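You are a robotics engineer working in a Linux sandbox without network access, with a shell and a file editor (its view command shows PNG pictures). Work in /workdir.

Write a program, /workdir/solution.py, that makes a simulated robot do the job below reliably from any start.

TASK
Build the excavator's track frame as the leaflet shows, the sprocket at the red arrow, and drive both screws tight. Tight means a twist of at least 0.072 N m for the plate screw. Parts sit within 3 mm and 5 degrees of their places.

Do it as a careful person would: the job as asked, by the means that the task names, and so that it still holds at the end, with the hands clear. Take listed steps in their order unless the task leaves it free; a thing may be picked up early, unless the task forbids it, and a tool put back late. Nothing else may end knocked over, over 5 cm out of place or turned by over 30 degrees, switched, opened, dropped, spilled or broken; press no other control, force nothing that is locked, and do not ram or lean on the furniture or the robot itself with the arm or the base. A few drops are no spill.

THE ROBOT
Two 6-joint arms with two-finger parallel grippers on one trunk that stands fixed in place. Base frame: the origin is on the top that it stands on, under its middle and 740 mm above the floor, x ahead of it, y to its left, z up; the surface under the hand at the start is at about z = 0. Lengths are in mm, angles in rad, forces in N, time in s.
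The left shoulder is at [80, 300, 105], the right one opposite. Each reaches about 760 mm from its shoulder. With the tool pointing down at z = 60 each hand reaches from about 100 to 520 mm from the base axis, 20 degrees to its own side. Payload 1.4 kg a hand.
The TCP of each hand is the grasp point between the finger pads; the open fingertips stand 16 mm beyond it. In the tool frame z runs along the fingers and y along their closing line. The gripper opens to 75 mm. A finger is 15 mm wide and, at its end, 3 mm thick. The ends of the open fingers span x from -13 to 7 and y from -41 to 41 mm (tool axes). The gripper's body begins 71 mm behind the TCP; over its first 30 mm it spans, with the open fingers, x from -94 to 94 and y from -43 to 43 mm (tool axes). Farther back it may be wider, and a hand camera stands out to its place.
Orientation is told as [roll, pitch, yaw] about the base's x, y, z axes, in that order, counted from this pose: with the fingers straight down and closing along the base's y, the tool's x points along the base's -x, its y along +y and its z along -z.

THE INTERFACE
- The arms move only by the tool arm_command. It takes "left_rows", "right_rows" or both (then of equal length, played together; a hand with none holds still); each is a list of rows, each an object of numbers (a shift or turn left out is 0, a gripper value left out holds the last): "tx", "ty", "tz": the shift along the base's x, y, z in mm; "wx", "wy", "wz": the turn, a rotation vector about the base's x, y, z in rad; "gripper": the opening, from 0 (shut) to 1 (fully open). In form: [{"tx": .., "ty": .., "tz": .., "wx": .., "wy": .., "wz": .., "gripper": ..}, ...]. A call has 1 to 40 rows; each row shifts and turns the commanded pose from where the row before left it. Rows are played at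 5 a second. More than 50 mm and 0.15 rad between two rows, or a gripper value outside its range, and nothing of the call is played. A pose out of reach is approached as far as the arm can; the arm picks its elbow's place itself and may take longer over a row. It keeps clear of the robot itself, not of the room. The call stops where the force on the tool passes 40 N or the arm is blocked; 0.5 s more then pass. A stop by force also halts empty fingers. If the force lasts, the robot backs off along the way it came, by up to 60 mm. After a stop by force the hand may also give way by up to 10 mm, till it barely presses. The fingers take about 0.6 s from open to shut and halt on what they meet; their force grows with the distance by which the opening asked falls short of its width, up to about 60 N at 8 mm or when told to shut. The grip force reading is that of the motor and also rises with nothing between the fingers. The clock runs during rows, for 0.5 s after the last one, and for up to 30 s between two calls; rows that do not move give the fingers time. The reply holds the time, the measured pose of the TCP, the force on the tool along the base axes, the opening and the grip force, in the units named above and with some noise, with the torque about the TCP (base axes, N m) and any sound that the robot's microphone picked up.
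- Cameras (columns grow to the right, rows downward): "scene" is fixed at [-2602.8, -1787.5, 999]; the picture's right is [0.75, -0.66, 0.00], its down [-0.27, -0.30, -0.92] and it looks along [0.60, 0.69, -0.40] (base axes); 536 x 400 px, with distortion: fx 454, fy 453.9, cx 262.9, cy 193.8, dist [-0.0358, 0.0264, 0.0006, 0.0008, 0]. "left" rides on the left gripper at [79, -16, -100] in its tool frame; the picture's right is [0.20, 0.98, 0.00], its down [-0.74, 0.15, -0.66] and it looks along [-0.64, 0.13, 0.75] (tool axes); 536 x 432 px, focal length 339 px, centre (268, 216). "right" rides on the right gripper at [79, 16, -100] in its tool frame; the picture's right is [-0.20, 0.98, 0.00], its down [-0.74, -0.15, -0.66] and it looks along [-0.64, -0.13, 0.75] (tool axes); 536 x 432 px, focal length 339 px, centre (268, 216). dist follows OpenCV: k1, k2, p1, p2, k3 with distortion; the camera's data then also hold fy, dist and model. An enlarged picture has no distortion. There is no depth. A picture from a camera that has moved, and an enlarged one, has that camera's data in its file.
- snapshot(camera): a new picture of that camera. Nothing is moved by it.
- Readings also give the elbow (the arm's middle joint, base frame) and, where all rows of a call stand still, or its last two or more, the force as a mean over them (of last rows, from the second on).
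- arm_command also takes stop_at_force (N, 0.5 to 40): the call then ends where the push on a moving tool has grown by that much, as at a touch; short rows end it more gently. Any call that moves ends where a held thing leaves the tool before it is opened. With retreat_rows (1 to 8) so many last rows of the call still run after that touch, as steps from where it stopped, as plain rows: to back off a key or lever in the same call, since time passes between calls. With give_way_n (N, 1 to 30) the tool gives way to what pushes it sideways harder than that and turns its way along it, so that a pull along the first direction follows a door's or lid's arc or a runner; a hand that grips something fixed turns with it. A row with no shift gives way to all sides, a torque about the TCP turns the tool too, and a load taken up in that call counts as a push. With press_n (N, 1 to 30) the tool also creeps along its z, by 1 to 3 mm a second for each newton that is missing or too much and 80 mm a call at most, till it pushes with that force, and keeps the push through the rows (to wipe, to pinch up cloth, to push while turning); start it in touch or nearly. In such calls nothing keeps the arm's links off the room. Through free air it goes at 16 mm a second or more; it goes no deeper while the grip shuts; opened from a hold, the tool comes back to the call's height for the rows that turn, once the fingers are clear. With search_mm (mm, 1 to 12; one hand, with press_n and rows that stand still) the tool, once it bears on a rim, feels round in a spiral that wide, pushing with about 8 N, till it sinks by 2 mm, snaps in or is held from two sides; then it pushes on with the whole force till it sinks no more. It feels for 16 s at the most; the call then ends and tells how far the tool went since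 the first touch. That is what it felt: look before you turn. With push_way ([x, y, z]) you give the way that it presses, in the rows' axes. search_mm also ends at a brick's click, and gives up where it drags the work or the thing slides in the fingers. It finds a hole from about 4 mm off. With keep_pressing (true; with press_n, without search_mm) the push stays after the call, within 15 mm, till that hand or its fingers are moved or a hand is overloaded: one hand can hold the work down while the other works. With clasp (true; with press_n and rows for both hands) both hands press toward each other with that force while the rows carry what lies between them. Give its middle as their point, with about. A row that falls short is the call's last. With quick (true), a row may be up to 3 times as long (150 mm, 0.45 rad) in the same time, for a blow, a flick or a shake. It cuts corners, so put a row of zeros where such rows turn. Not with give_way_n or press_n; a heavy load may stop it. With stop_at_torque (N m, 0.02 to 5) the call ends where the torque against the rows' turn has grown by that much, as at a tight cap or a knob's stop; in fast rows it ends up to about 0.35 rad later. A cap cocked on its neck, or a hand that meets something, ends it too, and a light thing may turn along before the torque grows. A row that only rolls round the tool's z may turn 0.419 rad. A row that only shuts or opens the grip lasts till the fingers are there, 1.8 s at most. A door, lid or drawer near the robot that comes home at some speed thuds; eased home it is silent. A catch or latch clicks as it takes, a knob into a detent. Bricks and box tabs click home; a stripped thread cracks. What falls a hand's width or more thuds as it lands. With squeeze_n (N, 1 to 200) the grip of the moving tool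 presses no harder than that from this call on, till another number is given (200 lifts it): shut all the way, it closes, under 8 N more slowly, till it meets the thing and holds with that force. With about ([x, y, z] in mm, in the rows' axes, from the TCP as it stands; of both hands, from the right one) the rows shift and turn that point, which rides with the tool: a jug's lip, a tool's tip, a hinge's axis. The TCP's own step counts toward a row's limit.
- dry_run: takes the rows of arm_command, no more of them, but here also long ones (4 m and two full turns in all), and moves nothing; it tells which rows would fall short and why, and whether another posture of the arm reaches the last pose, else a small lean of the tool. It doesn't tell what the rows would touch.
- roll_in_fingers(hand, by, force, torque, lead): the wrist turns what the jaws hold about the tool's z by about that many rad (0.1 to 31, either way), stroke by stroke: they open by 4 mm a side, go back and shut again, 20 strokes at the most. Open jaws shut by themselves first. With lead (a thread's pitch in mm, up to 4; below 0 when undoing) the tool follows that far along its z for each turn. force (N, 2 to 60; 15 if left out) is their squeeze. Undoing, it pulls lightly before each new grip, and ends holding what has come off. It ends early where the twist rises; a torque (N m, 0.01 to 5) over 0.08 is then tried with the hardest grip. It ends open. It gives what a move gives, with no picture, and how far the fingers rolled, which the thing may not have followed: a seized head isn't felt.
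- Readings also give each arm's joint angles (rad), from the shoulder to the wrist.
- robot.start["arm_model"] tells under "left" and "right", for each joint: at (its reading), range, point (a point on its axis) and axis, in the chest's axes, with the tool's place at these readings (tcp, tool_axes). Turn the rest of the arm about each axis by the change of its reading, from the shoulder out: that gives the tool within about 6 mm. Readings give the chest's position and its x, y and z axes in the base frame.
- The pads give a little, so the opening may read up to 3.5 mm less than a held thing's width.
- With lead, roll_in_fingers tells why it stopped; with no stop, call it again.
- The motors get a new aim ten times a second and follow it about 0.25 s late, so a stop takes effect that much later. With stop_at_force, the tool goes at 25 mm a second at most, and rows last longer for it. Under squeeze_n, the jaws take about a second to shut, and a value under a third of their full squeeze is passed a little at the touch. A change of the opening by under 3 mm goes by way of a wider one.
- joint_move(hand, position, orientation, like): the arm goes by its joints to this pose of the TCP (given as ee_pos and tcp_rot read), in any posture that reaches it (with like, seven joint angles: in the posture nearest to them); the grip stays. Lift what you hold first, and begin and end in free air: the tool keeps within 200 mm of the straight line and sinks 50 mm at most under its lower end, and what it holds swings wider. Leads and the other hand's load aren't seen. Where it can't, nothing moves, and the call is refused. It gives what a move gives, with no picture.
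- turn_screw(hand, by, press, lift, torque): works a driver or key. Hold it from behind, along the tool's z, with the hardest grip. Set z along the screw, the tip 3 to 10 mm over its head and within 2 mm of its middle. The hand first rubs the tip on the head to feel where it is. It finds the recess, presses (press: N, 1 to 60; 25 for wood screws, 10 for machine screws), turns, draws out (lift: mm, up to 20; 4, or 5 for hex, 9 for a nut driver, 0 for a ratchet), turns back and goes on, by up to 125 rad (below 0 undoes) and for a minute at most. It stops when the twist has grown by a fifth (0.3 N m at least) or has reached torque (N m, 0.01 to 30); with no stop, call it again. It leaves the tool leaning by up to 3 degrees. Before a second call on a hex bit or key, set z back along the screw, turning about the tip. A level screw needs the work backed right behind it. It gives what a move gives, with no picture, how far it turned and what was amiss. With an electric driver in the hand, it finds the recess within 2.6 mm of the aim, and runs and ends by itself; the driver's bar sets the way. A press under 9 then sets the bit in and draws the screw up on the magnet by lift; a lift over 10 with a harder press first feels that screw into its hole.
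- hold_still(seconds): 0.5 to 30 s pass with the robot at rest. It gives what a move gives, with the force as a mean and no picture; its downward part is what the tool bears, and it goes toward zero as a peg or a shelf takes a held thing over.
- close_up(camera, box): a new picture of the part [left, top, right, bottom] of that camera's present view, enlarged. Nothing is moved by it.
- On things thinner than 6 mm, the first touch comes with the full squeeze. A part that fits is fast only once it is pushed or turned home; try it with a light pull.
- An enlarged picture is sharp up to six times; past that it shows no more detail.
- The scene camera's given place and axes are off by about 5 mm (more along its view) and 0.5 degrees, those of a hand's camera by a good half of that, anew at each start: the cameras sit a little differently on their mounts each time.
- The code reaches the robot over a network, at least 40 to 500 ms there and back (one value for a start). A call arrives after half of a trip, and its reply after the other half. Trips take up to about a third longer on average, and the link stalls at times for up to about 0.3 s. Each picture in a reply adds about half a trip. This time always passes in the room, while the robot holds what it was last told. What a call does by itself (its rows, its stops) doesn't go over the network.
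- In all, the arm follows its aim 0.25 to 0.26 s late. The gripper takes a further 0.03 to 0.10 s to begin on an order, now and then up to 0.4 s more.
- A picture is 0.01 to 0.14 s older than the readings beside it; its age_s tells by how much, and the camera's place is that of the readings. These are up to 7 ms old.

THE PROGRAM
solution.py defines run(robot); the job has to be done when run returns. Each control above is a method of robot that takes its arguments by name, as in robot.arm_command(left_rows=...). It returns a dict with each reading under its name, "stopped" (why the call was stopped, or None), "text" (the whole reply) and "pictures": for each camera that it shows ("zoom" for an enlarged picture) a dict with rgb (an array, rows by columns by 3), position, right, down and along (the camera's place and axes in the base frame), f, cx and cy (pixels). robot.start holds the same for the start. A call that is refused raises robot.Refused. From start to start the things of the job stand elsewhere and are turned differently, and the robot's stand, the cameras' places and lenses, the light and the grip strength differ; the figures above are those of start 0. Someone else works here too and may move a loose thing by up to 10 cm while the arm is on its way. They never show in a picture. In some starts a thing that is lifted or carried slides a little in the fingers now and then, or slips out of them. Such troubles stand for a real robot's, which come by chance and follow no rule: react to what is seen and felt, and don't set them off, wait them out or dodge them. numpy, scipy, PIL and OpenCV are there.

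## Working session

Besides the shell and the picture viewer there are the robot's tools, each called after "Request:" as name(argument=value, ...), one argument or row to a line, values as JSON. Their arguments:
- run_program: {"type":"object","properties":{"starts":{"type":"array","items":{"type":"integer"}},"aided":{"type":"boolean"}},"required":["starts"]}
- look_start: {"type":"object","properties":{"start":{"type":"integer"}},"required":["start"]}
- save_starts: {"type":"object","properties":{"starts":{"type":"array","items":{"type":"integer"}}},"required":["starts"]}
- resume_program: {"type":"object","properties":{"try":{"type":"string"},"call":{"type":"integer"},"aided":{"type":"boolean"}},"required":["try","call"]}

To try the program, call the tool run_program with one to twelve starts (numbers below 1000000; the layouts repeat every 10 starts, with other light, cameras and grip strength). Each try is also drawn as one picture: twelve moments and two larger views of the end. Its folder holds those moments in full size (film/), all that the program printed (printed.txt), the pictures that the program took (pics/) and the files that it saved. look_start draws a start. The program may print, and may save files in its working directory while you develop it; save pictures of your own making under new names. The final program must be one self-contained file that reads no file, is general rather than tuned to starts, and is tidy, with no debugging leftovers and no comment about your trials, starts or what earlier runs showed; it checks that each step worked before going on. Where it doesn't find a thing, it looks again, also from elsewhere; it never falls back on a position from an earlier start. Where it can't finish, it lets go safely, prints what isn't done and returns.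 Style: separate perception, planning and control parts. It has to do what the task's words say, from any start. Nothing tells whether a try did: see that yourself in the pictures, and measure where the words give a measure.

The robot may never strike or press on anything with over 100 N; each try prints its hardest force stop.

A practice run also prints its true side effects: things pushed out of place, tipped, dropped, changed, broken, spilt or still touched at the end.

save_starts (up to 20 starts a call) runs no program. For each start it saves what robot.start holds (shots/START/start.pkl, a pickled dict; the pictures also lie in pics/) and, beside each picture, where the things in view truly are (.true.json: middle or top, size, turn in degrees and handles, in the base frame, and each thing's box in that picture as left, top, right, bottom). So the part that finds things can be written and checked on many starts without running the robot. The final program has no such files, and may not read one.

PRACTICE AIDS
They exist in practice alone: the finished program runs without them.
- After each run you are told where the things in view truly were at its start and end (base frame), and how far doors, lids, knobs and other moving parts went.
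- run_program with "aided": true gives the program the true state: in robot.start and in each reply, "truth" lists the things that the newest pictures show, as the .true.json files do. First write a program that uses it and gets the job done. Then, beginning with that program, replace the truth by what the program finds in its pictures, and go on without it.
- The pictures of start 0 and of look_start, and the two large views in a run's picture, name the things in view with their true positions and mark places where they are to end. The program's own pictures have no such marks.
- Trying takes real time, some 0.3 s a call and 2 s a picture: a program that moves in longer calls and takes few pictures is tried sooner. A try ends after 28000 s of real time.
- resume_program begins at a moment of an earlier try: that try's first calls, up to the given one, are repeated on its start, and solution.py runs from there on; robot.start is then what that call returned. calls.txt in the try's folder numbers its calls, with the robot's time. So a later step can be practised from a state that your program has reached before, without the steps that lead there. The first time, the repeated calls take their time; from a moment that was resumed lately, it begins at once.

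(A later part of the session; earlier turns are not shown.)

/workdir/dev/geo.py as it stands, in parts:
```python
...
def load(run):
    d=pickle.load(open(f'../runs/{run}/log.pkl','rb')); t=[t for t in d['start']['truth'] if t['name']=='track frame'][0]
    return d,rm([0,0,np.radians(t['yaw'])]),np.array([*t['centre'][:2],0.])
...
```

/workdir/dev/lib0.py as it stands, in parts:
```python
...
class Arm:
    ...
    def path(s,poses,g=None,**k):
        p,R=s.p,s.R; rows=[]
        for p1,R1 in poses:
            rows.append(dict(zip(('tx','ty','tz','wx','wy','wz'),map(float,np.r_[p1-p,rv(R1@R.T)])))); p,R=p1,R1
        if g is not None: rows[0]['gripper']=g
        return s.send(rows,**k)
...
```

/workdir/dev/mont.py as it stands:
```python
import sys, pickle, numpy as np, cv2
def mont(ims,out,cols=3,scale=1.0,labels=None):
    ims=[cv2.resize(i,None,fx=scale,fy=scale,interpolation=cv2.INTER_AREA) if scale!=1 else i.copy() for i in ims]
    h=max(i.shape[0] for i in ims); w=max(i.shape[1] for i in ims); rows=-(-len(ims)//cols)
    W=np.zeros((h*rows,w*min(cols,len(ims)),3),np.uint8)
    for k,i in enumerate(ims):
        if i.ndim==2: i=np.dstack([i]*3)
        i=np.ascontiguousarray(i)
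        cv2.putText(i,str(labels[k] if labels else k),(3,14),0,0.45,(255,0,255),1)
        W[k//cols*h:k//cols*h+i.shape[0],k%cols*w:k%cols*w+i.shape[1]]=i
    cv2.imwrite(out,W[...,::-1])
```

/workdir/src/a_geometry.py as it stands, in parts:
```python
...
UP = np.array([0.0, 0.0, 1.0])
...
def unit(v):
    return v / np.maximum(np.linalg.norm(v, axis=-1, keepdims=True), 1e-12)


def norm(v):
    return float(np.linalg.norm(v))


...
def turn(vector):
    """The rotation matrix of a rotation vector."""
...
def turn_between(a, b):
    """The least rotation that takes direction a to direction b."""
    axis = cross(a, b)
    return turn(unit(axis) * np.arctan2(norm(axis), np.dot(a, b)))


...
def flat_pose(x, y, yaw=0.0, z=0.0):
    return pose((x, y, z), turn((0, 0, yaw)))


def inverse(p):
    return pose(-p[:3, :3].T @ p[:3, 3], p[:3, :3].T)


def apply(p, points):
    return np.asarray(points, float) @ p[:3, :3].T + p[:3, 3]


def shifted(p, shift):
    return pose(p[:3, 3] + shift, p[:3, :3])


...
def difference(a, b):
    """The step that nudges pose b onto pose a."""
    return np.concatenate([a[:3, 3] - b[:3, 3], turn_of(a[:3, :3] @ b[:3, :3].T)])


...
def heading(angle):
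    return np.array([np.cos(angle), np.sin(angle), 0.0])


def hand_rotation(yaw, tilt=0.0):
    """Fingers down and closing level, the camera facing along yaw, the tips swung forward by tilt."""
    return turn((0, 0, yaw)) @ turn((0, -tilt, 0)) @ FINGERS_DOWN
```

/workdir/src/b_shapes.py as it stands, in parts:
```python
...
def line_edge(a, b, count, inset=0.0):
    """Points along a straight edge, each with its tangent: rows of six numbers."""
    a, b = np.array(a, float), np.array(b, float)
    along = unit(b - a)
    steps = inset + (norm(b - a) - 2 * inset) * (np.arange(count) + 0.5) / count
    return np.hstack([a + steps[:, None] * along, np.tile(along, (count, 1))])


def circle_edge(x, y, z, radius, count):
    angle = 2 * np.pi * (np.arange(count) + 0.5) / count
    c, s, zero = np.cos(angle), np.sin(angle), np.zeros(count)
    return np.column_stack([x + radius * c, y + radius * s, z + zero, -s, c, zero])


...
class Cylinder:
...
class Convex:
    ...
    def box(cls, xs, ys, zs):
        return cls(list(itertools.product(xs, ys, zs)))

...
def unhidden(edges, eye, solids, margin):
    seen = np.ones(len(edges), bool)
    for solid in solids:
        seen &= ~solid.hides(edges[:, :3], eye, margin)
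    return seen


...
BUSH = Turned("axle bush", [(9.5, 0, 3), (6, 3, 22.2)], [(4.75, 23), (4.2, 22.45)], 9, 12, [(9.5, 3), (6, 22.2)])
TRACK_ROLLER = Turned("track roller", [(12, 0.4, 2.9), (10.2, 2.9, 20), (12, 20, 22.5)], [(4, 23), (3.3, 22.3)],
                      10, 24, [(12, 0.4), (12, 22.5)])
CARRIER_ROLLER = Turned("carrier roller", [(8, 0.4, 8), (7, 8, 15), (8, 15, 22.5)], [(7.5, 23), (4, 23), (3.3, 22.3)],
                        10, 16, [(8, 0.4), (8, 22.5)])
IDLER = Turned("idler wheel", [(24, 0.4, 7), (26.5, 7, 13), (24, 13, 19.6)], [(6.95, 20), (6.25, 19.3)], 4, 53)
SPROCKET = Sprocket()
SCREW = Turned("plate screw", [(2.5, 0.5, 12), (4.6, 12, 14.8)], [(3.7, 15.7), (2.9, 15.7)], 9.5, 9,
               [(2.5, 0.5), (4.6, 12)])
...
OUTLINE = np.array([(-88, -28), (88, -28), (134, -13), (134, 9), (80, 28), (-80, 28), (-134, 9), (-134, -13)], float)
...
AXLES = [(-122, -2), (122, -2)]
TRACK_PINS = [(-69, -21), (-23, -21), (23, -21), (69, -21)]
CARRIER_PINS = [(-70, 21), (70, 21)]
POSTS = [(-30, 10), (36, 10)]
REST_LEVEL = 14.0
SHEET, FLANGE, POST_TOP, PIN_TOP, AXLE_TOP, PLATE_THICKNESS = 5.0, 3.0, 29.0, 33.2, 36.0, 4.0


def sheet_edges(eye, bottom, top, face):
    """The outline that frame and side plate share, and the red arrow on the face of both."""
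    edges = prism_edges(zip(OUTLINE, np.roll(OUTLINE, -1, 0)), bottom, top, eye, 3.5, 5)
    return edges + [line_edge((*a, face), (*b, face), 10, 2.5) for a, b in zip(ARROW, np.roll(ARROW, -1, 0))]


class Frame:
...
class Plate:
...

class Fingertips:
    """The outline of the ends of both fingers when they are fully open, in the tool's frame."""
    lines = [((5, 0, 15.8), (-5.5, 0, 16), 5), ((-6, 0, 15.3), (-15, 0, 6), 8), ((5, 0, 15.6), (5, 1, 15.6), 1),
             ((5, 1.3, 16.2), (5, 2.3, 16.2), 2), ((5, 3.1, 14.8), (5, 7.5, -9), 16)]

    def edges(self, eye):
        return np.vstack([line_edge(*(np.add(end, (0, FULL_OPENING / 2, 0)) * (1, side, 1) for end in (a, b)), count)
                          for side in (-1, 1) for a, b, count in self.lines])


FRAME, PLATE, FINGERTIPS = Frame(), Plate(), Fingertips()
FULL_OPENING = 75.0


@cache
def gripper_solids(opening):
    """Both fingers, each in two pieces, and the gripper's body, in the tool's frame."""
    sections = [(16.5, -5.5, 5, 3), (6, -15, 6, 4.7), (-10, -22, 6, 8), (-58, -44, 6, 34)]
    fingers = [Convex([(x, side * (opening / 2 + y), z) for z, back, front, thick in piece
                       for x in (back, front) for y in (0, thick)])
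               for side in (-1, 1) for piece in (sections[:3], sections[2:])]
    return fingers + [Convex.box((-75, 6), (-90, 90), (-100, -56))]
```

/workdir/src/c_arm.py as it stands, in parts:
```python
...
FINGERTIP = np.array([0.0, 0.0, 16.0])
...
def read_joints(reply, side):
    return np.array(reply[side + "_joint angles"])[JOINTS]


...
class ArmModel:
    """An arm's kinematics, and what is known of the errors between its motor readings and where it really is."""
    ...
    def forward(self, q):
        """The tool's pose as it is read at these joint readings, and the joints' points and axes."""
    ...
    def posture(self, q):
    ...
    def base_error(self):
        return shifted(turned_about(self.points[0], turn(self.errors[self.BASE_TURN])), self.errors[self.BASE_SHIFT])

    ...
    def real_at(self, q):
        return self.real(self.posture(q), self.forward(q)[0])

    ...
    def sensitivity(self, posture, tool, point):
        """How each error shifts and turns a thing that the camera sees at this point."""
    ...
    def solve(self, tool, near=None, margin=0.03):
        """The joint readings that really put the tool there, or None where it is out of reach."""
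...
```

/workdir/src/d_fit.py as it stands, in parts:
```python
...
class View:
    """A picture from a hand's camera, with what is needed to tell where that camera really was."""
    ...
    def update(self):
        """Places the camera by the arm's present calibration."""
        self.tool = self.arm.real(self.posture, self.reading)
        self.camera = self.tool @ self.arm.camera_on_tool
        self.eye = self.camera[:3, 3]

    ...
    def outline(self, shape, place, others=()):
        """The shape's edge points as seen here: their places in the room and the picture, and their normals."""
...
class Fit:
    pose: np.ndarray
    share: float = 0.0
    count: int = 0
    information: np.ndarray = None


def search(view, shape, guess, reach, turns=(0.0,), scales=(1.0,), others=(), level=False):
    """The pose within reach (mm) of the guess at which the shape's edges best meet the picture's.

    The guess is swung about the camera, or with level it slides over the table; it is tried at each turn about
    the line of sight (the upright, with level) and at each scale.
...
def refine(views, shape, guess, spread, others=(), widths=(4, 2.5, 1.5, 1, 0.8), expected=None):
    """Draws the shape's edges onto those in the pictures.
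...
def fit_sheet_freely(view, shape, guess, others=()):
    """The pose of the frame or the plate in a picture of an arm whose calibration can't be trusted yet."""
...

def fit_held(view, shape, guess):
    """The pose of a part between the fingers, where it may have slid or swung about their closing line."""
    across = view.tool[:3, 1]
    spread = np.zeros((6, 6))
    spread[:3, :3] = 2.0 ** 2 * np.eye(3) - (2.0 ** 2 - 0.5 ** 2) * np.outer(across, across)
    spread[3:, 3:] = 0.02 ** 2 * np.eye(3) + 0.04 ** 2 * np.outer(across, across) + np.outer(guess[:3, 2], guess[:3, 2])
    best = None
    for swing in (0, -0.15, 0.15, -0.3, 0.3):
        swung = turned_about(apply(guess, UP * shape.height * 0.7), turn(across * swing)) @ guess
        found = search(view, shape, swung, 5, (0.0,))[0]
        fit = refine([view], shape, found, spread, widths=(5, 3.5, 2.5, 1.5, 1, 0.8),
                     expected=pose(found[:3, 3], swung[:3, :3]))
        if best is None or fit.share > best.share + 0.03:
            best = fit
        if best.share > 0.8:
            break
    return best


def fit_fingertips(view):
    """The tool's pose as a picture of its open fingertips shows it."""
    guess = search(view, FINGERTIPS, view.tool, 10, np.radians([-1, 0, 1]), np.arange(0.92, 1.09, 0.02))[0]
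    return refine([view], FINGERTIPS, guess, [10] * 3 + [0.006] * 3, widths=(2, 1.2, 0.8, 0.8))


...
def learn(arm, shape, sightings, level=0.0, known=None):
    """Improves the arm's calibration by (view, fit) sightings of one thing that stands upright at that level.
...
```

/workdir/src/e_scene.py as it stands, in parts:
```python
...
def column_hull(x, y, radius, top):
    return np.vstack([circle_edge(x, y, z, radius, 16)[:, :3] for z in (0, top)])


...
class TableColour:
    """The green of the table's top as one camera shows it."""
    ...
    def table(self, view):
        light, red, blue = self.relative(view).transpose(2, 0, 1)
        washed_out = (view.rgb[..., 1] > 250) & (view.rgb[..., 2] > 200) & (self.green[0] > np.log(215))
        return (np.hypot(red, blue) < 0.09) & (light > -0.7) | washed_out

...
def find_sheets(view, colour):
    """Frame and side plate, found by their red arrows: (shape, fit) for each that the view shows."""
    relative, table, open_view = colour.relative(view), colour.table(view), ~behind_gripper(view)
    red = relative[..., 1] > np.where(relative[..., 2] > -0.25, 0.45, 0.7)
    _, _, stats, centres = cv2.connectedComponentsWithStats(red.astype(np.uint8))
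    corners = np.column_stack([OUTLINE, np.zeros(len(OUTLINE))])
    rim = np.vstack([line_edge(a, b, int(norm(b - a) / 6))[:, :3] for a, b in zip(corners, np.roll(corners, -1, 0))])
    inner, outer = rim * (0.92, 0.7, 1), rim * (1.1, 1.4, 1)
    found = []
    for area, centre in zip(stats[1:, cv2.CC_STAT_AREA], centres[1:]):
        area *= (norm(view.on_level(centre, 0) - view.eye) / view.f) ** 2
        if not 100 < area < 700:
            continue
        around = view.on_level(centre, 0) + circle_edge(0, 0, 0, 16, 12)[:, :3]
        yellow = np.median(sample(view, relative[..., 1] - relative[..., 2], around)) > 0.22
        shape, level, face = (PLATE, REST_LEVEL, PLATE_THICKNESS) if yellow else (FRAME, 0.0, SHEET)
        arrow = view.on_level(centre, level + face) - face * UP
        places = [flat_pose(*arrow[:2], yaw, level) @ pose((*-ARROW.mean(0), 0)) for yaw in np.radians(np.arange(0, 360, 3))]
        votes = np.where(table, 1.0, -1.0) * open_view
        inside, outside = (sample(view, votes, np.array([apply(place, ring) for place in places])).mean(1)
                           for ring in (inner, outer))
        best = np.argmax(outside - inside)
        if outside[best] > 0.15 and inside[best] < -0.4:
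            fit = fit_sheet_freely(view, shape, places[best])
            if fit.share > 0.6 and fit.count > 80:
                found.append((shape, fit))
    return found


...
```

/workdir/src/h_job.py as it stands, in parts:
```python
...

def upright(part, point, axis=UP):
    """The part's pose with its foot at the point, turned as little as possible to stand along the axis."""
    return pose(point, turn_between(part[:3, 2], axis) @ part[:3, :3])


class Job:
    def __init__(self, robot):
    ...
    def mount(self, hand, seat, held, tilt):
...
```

```bash
cd /workdir/src; cp -r /workdir/src /workdir/dev/src_old; python - <<'E'
s=open('d_fit.py').read()
s=s.replace('''def fit_held(view, shape, guess):''','''def fit_held(view, shape, guess, others=()):''')
s=s.replace('''found = search(view, shape, swung, 5, (0.0,))[0]
        fit = refine([view], shape, found, spread, widths=(5, 3.5, 2.5, 1.5, 1, 0.8),
                     expected=pose(found[:3, 3], swung[:3, :3]))''','''found = search(view, shape, swung, 5, others=others)[0]
        fit = refine([view], shape, found, spread, others, (5, 3.5, 2.5, 1.5, 1, 0.8), pose(found[:3, 3], swung[:3, :3]))''')
s=s.replace('''def fit_fingertips(view):
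    """The tool's pose as a picture of its open fingertips shows it."""
    guess = search(view, FINGERTIPS, view.tool, 10, np.radians([-1, 0, 1]), np.arange(0.92, 1.09, 0.02))[0]
    return refine([view], FINGERTIPS, guess, [10] * 3 + [0.006] * 3, widths=(2, 1.2, 0.8, 0.8))
''','''def fit_on_pin(view, shape, seat, heights, others=()):
    """The pose of a part on a pin or in a hole, where it may be stuck at about one of these heights over its seat."""
    fits = []
    for height in heights:
        guess = shifted(seat, height * UP)
        found = search(view, shape, guess, 2.5, shape.turns, others=others, level=True)[0]
        fits.append(refine([view], shape, found, [0.4, 0.4, 3, 0.02, 0.02, 1], others, expected=pose(guess[:3, 3], found[:3, :3])))
        if fits[-1].share > 0.8:
            break
    return max(fits, key=lambda fit: fit.share)


def camera_mount(view):
    """The camera's pose on the tool, as a picture of the open fingertips shows it."""
    guess = search(view, FINGERTIPS, view.tool, 10, np.radians([-1, 0, 1]), np.arange(0.92, 1.09, 0.02))[0]
    fit = refine([view], FINGERTIPS, guess, [10] * 3 + [0.006] * 3, widths=(2, 1.2, 0.8, 0.8))
    return shifted(view.arm.mount, FINGERTIP - apply(inverse(view.tool) @ fit.pose, FINGERTIP))
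''')
s=s.replace('''    information: np.ndarray = None

''','''    information: np.ndarray = None

    @property
    def good(self):
        return self.share > 0.55 and self.count > 20

''')
open('d_fit.py','w').write(s)

s=open('b_shapes.py').read()
s=s.replace('''FRAME, PLATE, FINGERTIPS = Frame(), Plate(), Fingertips()
FULL_OPENING = 75.0
''','''FRAME, PLATE, FINGERTIPS = Frame(), Plate(), Fingertips()
FULL_OPENING = 75.0


@dataclass(eq=False)
class Seat:
    """Where on the frame a part belongs, and the levels of the pin's top and of the tightest place that it goes over."""
    shape: Turned
    at: tuple
    level: float
    pin_top: float
    entry: float

    @property
    def pose(self):
        return flat_pose(*self.at, z=self.level)


# In the leaflet's order; the first axle is the one at the red arrow.
SEATS = ([Seat(BUSH, at, SHEET, AXLE_TOP, AXLE_TOP) for at in AXLES]
         + [Seat(shape, at, SHEET + FLANGE, AXLE_TOP, SHEET + BUSH.height) for shape, at in zip((SPROCKET, IDLER), AXLES)]
         + [Seat(TRACK_ROLLER, at, SHEET, PIN_TOP, PIN_TOP) for at in TRACK_PINS]
         + [Seat(CARRIER_ROLLER, at, SHEET, PIN_TOP, PIN_TOP) for at in CARRIER_PINS])
''')
s=s.replace("REST_LEVEL = 14.0\n","REST_LEVEL, PLATE_WIDTH, SCREW_PITCH, SCREW_TRAVEL = 14.0, 56.0, 0.8, 5.0\n")
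open('b_shapes.py','w').write(s)

s=open('a_geometry.py').read()
s+='''

def upright(part, point, axis=UP):
    """The part's pose with its foot at the point, turned as little as possible to stand along the axis."""
    return pose(point, turn_between(part[:3, 2], axis) @ part[:3, :3])
'''
open('a_geometry.py','w').write(s)
E
cat > f_plan.py <<'E'
from e_scene import *
# ======================================================================================================
# Planning: room for the arm, its ways, its grasps and the places to look from
# ======================================================================================================

TRAVEL_LEVEL = 75.0
ROOMY = 25.0
FOLDED = np.array([0.0, -0.3, 1.5, 1.48, np.pi / 2, 0.0])
PARKED = FOLDED + (-0.8, 0, 0, 0, 0, 0)
NEAR_OVERLOOKS = [np.array([azimuth, -0.3, 1.5, 1.48, 0.965, 1.9]) for azimuth in (-1.6, -1.05, -0.5, 0.05, 0.55, 1.0)]
FAR_OVERLOOKS = ([np.array([azimuth, -0.3, 1.5, 1.1, 0.965, 1.9]) for azimuth in (0.3, -0.3, -0.9)]
                 + [np.array([azimuth, -0.3, 1.5, 1.48, 2.18, -1.9]) for azimuth in (-0.9, -0.3, 0.3)])
MAST = [(0, 0, 52, 70), (0, 0, 25, 900)]
FINGER_BALLS = np.array([(-3.5, 1.7, 14, 2), (3, 1.7, 14, 2), (-12, 2.3, 6, 2.5), (-4, 2.3, 6, 2.5), (3, 2.3, 6, 2.5),
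                         (-17, 4, -8, 4), (-7, 4, -8, 4), (2, 4, -8, 4), (-20, 8, -24, 9), (-3, 8, -24, 9),
                         (-26, 13, -44, 14), (-7, 13, -44, 14)])
BODY_BALLS = np.array([(x, y, -79, 23) for x in (-52, -16) for y in (-62, -21, 21, 62)]
                      + [(-66, 0, -92, 28), (-43, 0, -118, 44), (-43, 0, -165, 40), (25, 0, -115, 24),
                         (76, -14, -108, 26), (76, 14, -108, 26)], float)
LINK_BALLS = [(1, 0.6, 32), (2, 0, 40), (2, 0.25, 32), (2, 0.5, 32), (2, 0.75, 32), (3, 0, 40), (4, 0, 38)]


def arm_balls(arm, q, opening, load=()):
    """Balls (x, y, z, radius) that fill the fingers, the load (given in the tool's frame), the hand and the arm."""
    reading, points, _ = arm.forward(q + arm.errors[arm.OFFSET])
    base = arm.base_error()
    fingers = [(FINGER_BALLS + (0, opening / 2, 0, 0)) * (1, side, 1, 1) for side in (-1, 1)]
    hand = np.vstack(fingers + [np.reshape(load, (-1, 4)), BODY_BALLS])
    links = [(*apply(base, points[i] + part * (points[i + 1] - points[i])), radius) for i, part, radius in LINK_BALLS]
    return np.vstack([np.column_stack([apply(base @ reading, hand[:, :3]), hand[:, 3]]), links])


def sheet_rim(spacing):
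    """Points around the outline of frame and side plate."""
    corners = np.column_stack([OUTLINE, np.zeros(len(OUTLINE))])
    return np.vstack([line_edge(a, b, int(norm(b - a) / spacing) + 1)[:, :3] for a, b in zip(corners, np.roll(corners, -1, 0))])


def load_balls(shape, held):
    """Balls that fill what the hand holds, in the tool's frame."""
    if shape is PLATE:
        rim = sheet_rim(25) + 2 * UP
        return np.column_stack([apply(held, rim), np.full(len(rim), 3.0)])
    return [(*apply(held, UP * shape.height / 2), min(np.hypot(shape.radius, shape.height / 2), 20))]


def robot_hulls(postures):
    """Convex sets of points that cover the mast and, for each (arm, q), that arm up to its wrist."""
    cube = Convex.box(*[(-40, 40)] * 3).corners
    hulls = [column_hull(x, y, radius + 6, min(top + 5, 430)) for x, y, radius, top in MAST]
    for arm, q in postures:
        joints = arm.forward(q)[1]
        hulls += [Convex.box((-44, 44), (-110, 110), (0, 8)).corners + arm.base, column_hull(*arm.base[:2], 48, 140),
                  np.vstack([cube + joints[1], cube + joints[2]])]
    return hulls


def clearance(balls, columns):
    """The least gap between the balls and upright columns (x, y, radius, top) or, behind the fingers, the table."""
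    large = balls[balls[:, 3] > 20]
    least = min((large[:, 2] - large[:, 3]).min(initial=np.inf), 80)
    balls = balls[balls[:, 2] - balls[:, 3] < columns[:, 3].max() + least]
    low, high = balls[:, :2].min(0) - 130, balls[:, :2].max(0) + 130
    columns = columns[(columns[:, 0] > low[0]) & (columns[:, 0] < high[0]) & (columns[:, 1] > low[1]) & (columns[:, 1] < high[1])]
    across = np.hypot(balls[:, :1] - columns[:, 0], balls[:, 1:2] - columns[:, 1]) - columns[:, 2]
    above = balls[:, 2:3] - columns[:, 3]
    gaps = np.where((across > 0) & (above > 0), np.hypot(across, above), np.maximum(across, above)) - balls[:, 3:]
    return float(gaps.min(initial=least))


def plan_way(arm, start, goal, opening, columns, load=()):
    """Joint readings to pass through on the way to the goal, and the least gap on that way."""
    def gap(a, b):
        least = np.inf
        for part in np.linspace(0, 1, int(np.abs(b - a).max() / 0.06) + 3)[1:-1]:
            balls = arm_balls(arm, a + part * (b - a), opening, load)
            least = min(least, clearance(balls, columns), (balls[:, 2] - balls[:, 3]).min() - 15)
        return least

    def drawn_in(q, part):
        return q + part * (FOLDED - q) * (0, 1, 1, 1, 1, 0)

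    ends = [min(clearance(arm_balls(arm, q, opening, load), columns), ROOMY) for q in (start, goal)]
    ways = [[], [drawn_in((start + goal) / 2, 0.4)], [drawn_in(start, 0.25), drawn_in(goal, 0.25)],
            [drawn_in(start, 0.5), drawn_in(goal, 0.5)], [drawn_in(start, 1), drawn_in(goal, 1)]]
    ways += [[drawn_in(start, part), drawn_in(np.r_[azimuth, goal[1:5], roll], part), drawn_in(goal, part)]
             for part in (0.4, 1) for azimuth, roll in ((start[0], goal[5]), (goal[0], start[5]), (start[0], 0), (goal[0], 0))]
    best = None
    for way in ways:
        way = way + [goal]
        least = min(gap(a, b) for a, b in zip([start] + way, way))
        if best is None or least > best[1] + 2:
            best = way, least
        if least > min(ends) - 0.3 * abs(min(ends)):
            break
    return best


@dataclass
class Grasp:
    """A pose of the tool at a thing, its tilt, the gap that it leaves to other things, and how good it is in all."""
    tool: np.ndarray
    tilt: float
    gap: float
    merit: float


def tips_at(point, rotation):
    return pose(np.asarray(point) - rotation @ FINGERTIP, rotation)


def raised_to(tool, level):
    """The tool's pose straight above, with the fingertips at that level."""
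    return shifted(tool, (level - apply(tool, FINGERTIP)[2]) * UP)


def judge_grasp(arm, tool, tilt, opening, columns, lift=TRAVEL_LEVEL):
    """The grasp with its merit, or None where the arm can't come straight down to it from the lift level."""
    low = arm.solve(tool)
    high = None if low is None else arm.solve(raised_to(tool, lift), low)
    if high is None:
        return None
    gap = min(clearance(arm_balls(arm, low + part * (high - low), opening), columns) for part in (0, 0.3, 1))
    slack = min(np.minimum(q - arm.low, arm.high - q).min() for q in (low, high))
    merit = 2 * min(gap, 6) + 0.5 * min(gap, 15) - 14 * abs(tilt) - 1.2 * abs(low[5]) + 10 * min(slack, 0.15)
    return Grasp(tool, tilt, gap, merit) if gap > -3 else None


def best_first(grasps):
    return sorted(filter(None, grasps), key=lambda grasp: -grasp.merit)


def plan_grasps(arm, point, tilt, opening, columns):
    """The grasps from all sides with the fingertips at that point, best first."""
    yaws = arm.azimuth(point) + np.radians(np.arange(-120, 121, 15))
    return best_first(judge_grasp(arm, tips_at(point, hand_rotation(yaw, tilt)), tilt, opening, columns) for yaw in yaws)


def pick_opening(shape):
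    return shape.grip_width + 14


def release_opening(shape):
    return shape.grip_width + 8


def upright_tilt(held):
    """The tilt of the hand at which a part that it holds so stands upright."""
    return float(np.arctan2(-held[0, 2], -held[2, 2]))


def grip_pose(thing, rotation):
    """Where the tool, turned so, takes hold of a standing or a fallen part."""
    shape = thing.shape
    if not thing.lies:
        return tips_at(apply(thing.pose, UP * shape.grip_level), rotation)
    centre = apply(thing.pose, UP * (13.4 if shape is SCREW else shape.height / 2))
    tool = pose(centre - rotation @ (-2.0 * rotation[2, 0], 0, 13), rotation)
    return shifted(tool, max(0.0, 0.8 - apply(tool, [(5, 0, 16), (-5.5, 0, 16), (-15, 0, 6)])[:, 2].min()) * UP)


def rotation_along(thing, way, tilt):
    """The hand's rotation at a fallen part, its camera facing toward the part's top (way 1) or its foot (way -1)."""
    return hand_rotation(np.arctan2(way * thing.pose[1, 2], way * thing.pose[0, 2]), tilt)


def plan_picks(arm, thing, tilt, columns):
    """The grasps at that tilt that pick a part up, best first."""
    opening = pick_opening(thing.shape)
    if not thing.lies:
        return plan_grasps(arm, apply(thing.pose, UP * thing.shape.grip_level), tilt, opening, columns)
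    return best_first(judge_grasp(arm, grip_pose(thing, rotation_along(thing, way, tilt)), tilt, opening, columns)
                      for way in (-1, 1))


def plan_transfer(arm, thing, foot, columns_there, columns_here):
    """The pick from which the arm can set the part upright with its foot at that point, or None."""
    shape, best = thing.shape, None
    if thing.lies and shape is not SCREW:
        return None
    for tilt in (0.7, -0.7, 0.6, -0.6) if thing.lies else (0, 0.15, -0.15, 0.3, -0.3, 0.45, 0.6):
        if best and best[0] > 42 - 28 * abs(tilt) and not thing.lies:
            break
        for pick in plan_picks(arm, thing, tilt, columns_there)[:2 if thing.lies else 1]:
            needed = upright_tilt(inverse(pick.tool) @ thing.pose)
            puts = abs(needed) < 0.82 and plan_grasps(arm, foot + shape.grip_level * UP, needed, release_opening(shape),
                                                      columns_here)
            if puts and (best is None or pick.merit + puts[0].merit > best[0]):
                best = pick.merit + puts[0].merit, pick
    return best and best[1]


def plan_plate_hold(arm, plate, seat, columns):
    """The tool's pose on the side plate in which the arm can both lift it and lay it on its seat, or None."""
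    options = []
    for along, end, tilt in itertools.product((0, -46, 46), (0, np.pi), (0, 0.15, -0.15, 0.3, -0.3)):
        hold = tips_at((along, 0, -2), hand_rotation(end, tilt))
        pair = [judge_grasp(arm, place @ hold, tilt, 72, columns, place[2, 3] + 30) for place in (plate, seat)]
        if all(pair):
            options.append((sum(grasp.merit for grasp in pair) - 0.4 * abs(along), hold))
    return max(options, key=lambda option: option[0])[1] if options else None


def plan_stroke(arm, point, columns):
    """The first and the last yaw of the longest clockwise turn of the upright hand about this point, up to 3.3 rad."""
    yaws = arm.azimuth(point) + np.arange(1.9, -1.95, -0.1)
    grasps = [judge_grasp(arm, tips_at(point, hand_rotation(yaw)), 0, 17, columns, point[2] + 8) for yaw in yaws]
    runs = [list(run) for free, run in itertools.groupby(range(len(yaws)), lambda i: bool(grasps[i] and grasps[i].gap > 4))
            if free]
    longest = max(runs, key=len, default=[0])
    spare = max(0, len(longest) - 34) // 2
    return yaws[longest[spare]], yaws[longest[-1 - spare]]


def aimed_at(arm, point, rotation, distance, rise=0.3):
    """The tool's pose that has the point at that distance, in the part of the picture that the fingers leave free."""
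    camera = pose(rotation=rotation) @ arm.mount
    return pose(point - camera[:3, 3] - distance * unit(camera[:3, 2] - rise * camera[:3, 1]), rotation)


def plan_views(arm, points, columns, margin, distances=(170, 230, 320), lowest=TRAVEL_LEVEL):
    """Joint readings from which the camera looks at one of the points with room to spare, from many sides."""
    views = []
    turns = itertools.product(np.radians([0, -35, 35, -70, 70, -105, 105]), (0, 0.25, 0.5, -0.3), (0, -0.45, 0.45))
    for index, ((yaw, tilt, roll), distance) in enumerate(itertools.product(turns, distances)):
        point = points[index % len(points)]
        rotation = hand_rotation(arm.azimuth(point) + yaw, tilt) @ turn((roll, 0, 0))
        tool = aimed_at(arm, point, rotation, distance)
        q = arm.solve(tool, margin=0.06) if apply(tool, FINGERTIP)[2] > lowest else None
        if q is not None and clearance(arm_balls(arm, q, 0), columns) > margin:
            eye = apply(tool, arm.mount[:3, 3])
            line = np.linspace(point, eye, 12)[3:]
            if clearance(np.column_stack([line, np.full(len(line), 20)]), columns) > -10:
                views.append((q, point))
    return views


def most_telling(arm, views, work, count):
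    """The few of these (q, point) views of one thing that best pin the tool down in the working postures."""
    size = len(arm.errors)

    def lesson(q, point):
        tool = arm.real_at(q)
        distance = norm(apply(tool, arm.mount[:3, 3]) - point)
        rows = np.hstack([arm.sensitivity(arm.posture(q), tool, point), -np.eye(6)[:, [0, 1, 5]]])
        rows /= np.r_[[0.003 * distance] * 3, [0.005] * 3][:, None]
        return rows.T @ rows

    def concern(q):
        tool = arm.real_at(q)
        rows = arm.sensitivity(arm.posture(q), tool, tool[:3, 3])[2:5] * np.array([[1], [150], [150]])
        return np.pad(rows.T @ rows, (0, 3))

    lessons, concerns = [lesson(*view) for view in views], sum(concern(q) for q in work)
    certainty, chosen = np.pad(arm.certainty, (0, 3)) + 1e-6 * np.eye(size + 3), []
    for _ in range(min(count, len(views))):
        best = min(set(range(len(views))) - set(chosen),
                   key=lambda i: np.trace(np.linalg.solve(certainty + lessons[i], concerns)))
        certainty = certainty + lessons[best]
        chosen.append(best)
    return sorted((views[i] for i in chosen), key=lambda view: view[0][5])


def working_postures(arm):
    """A spread of the postures in which the arm picks things up."""
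    tools = [tips_at(arm.base + radius * heading(azimuth) + 10 * UP, hand_rotation(azimuth + yaw, tilt))
             for azimuth in arm.sense * np.array([-0.6, 0.3, 1.2])
             for radius, tilt in ((170, 0), (300, 0), (420, 0), (500, 0.35)) for yaw in (-1, 0, 1)]
    return [q for q in map(arm.solve, tools) if q is not None]
E
python - <<'E'
s=open('/workdir/src/f_plan.py').read()
i=s.index('def sheet_rim'); j=s.index('def load_balls')
rim=s[i:j]; s=s[:i]+s[j:]; open('/workdir/src/f_plan.py','w').write(s)
s=open('/workdir/src/b_shapes.py').read()
s=s.replace('def sheet_edges(',rim+'def sheet_edges('); open('/workdir/src/b_shapes.py','w').write(s)
s=open('/workdir/src/e_scene.py').read()
i=s.index('    corners = np.column_stack([OUTLINE'); j=s.index('    found = []')
s=s[:i]+'    inner, outer = sheet_rim(6) * (0.92, 0.7, 1), sheet_rim(6) * (1.1, 1.4, 1)\n'+s[j:]
open('/workdir/src/e_scene.py','w').write(s)
E
```

```text
(no output)
```

```bash
cd /workdir/src; python - <<'E'
s=open('f_plan.py').read()
s=s.replace("    balls = balls[balls[:, 2] - balls[:, 3] < columns[:, 3].max() + least]\n","")
open('f_plan.py','w').write(s)
s=open('b_shapes.py').read()
s=s.replace('''class Fingertips:''','''class ArmFoot:
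    """The sheet by which an arm is fixed to the table, with the arm's base on it."""
    radius = 100.0

    def edges(self, eye):
        sides = [line_edge((x, -90, 3), (x, 90, 3), 40) for x in (-35, 35)]
        ends = [line_edge((-25, y, 3), (25, y, 3), 14) for y in (-100, 100)]
        holes = [circle_edge(x, y, 3, 3.3, 8) for x in (-20, 20) for y in (-90, -50, 50, 90)]
        edges = np.vstack(sides + ends + holes)
        return edges[unhidden(edges, eye, [Cylinder(42, 0, 140)], 0)]


class Fingertips:''')
s=s.replace("FRAME, PLATE, FINGERTIPS = Frame(), Plate(), Fingertips()","FRAME, PLATE, ARM_FOOT, FINGERTIPS = Frame(), Plate(), ArmFoot(), Fingertips()")
open('b_shapes.py','w').write(s)
E
cd ../dev; cp dv.py dv_old.py; cat > t16.py <<'E'
import sys; sys.path[:0]=['/workdir/src','/workdir/dev']
from f_plan import *
import pickle
from mont import mont
np.set_printoptions(suppress=True,precision=2,linewidth=200)
LAY=pickle.load(open('/workdir/dev/layouts.pkl','rb'))
def tpose(t): return flat_pose(t['centre'][0],t['centre'][1],np.radians(t['yaw']),t['foot_top_z'][0])
ims=[]
for k in range(10):
    d=pickle.load(open('/workdir/runs/'+('004_start0' if k==0 else f'005_start{k}')+'/log.pkl','rb'))
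    for side in ('right','left'):
        arm=ArmModel(d['start'],side); arm.mount=camera_mount(View(d['start']['pictures'][side],arm,read_joints(d['start'],side),75))
        W=[View(p,arm,np.array(p['q'])[JOINTS],p['opening']) for p in d['pics'] if p['hand']==side]
        c=TableColour(W); F=[(sh,v,f) for v in W for sh,f in find_sheets(v,c)]
        S=[(v,f) for x,v,f in F if x is FRAME]
        if not S: continue
        T=tpose([t for t in LAY[k] if t['name']=='track frame'][0])
        B=[]
        for v in W:
            for foot in (pose(arm.base),pose(arm.base*(1,-1,1))):
                if len(v.outline(ARM_FOOT,foot)[0])>40:
                    f=fit_sheet_freely(v,ARM_FOOT,foot); B.append((v,f,foot))
                    if side=='right' and k==3:
                        im=v.rgb.copy()
                        for u in v.outline(ARM_FOOT,f.pose)[1]: cv2.circle(im,tuple(u.round().astype(int)),0,(255,0,255))
                        ims.append(im)
        txt=' '.join(f"{f.share:.2f}/{f.count}" for v,f,_ in B)
        own=[(v,f) for v,f,foot in B if f.share>0.75 and foot[1,3]==arm.base[1]]
        rel=[inverse(v.camera)@f.pose for v,f in S]
        u=learn(arm,ARM_FOOT,own,0,pose(arm.base))[1] if own else None
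        for (v,f),r in zip(S,rel): v.update(); f.pose=v.camera@r
        P,_=learn(arm,FRAME,S,0); print(k,side,txt,u,difference(P,T)[[0,1,5]]*(1,1,57.3))
mont(ims,'/tmp/a.png',4,0.85)
E
python t16.py
```

```text
0 right 1.00/42 1.00/37 1.00/76 [0.16 0.28] [-0.13 -0.17 -0.09]
0 left 1.00/76 1.00/30 [0.24] [1.79 2.64 0.16]
1 right 1.00/48 1.00/45 1.00/76 [0.18 0.2 ] [0.08 0.93 0.4 ]
1 left 1.00/76 1.00/52 1.00/48 [0.38 0.2 ] [-2.42  0.64 -0.07]
2 right 1.00/49 1.00/48 1.00/76 [0.23 0.3 ] [-1.42  1.9   0.35]
2 left 1.00/76 0.97/38 1.00/47 [0.17 0.15] [-4.95  0.51 -0.26]
3 right 1.00/43 1.00/42 1.00/76 [0.15 0.29] [-0.37  0.27 -0.24]
3 left 1.00/76 1.00/51 1.00/58 1.00/38 [0.33 0.25 0.18] [-1.87 -0.43 -0.63]
4 right 1.00/46 1.00/76 [0.18] [ 0.13  0.89 -0.  ]
4 left 1.00/76 1.00/57 1.00/56 [0.24 0.37] [-2.07 -0.49 -0.22]
5 right 1.00/44 1.00/57 0.98/49 1.00/76 [0.5  0.27 0.39] [-0.58  0.46  0.05]
5 left 1.00/76 None [-2.75  3.06 -0.63]
6 right 1.00/71 1.00/68 1.00/76 [0.35 0.35] [-1.8   0.2   0.16]
6 left 1.00/76 1.00/42 [0.29] [-3.23 -1.41 -0.59]
7 right 1.00/57 1.00/66 1.00/76 [0.42 0.45] [ 0.43 -0.6  -0.28]
7 left 1.00/76 0.97/34 [0.09] [-3.29 -2.   -0.61]
8 right 1.00/40 1.00/32 1.00/76 [0.32 0.2 ] [-2.63  0.93  0.01]
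8 left 1.00/76 1.00/49 1.00/57 [0.18 0.33] [-2.08  0.63 -0.62]
9 right 1.00/76 None [-6.83  1.03 -0.37]
9 left 1.00/76 1.00/40 [0.17] [-3.91  1.55 -0.33]
```

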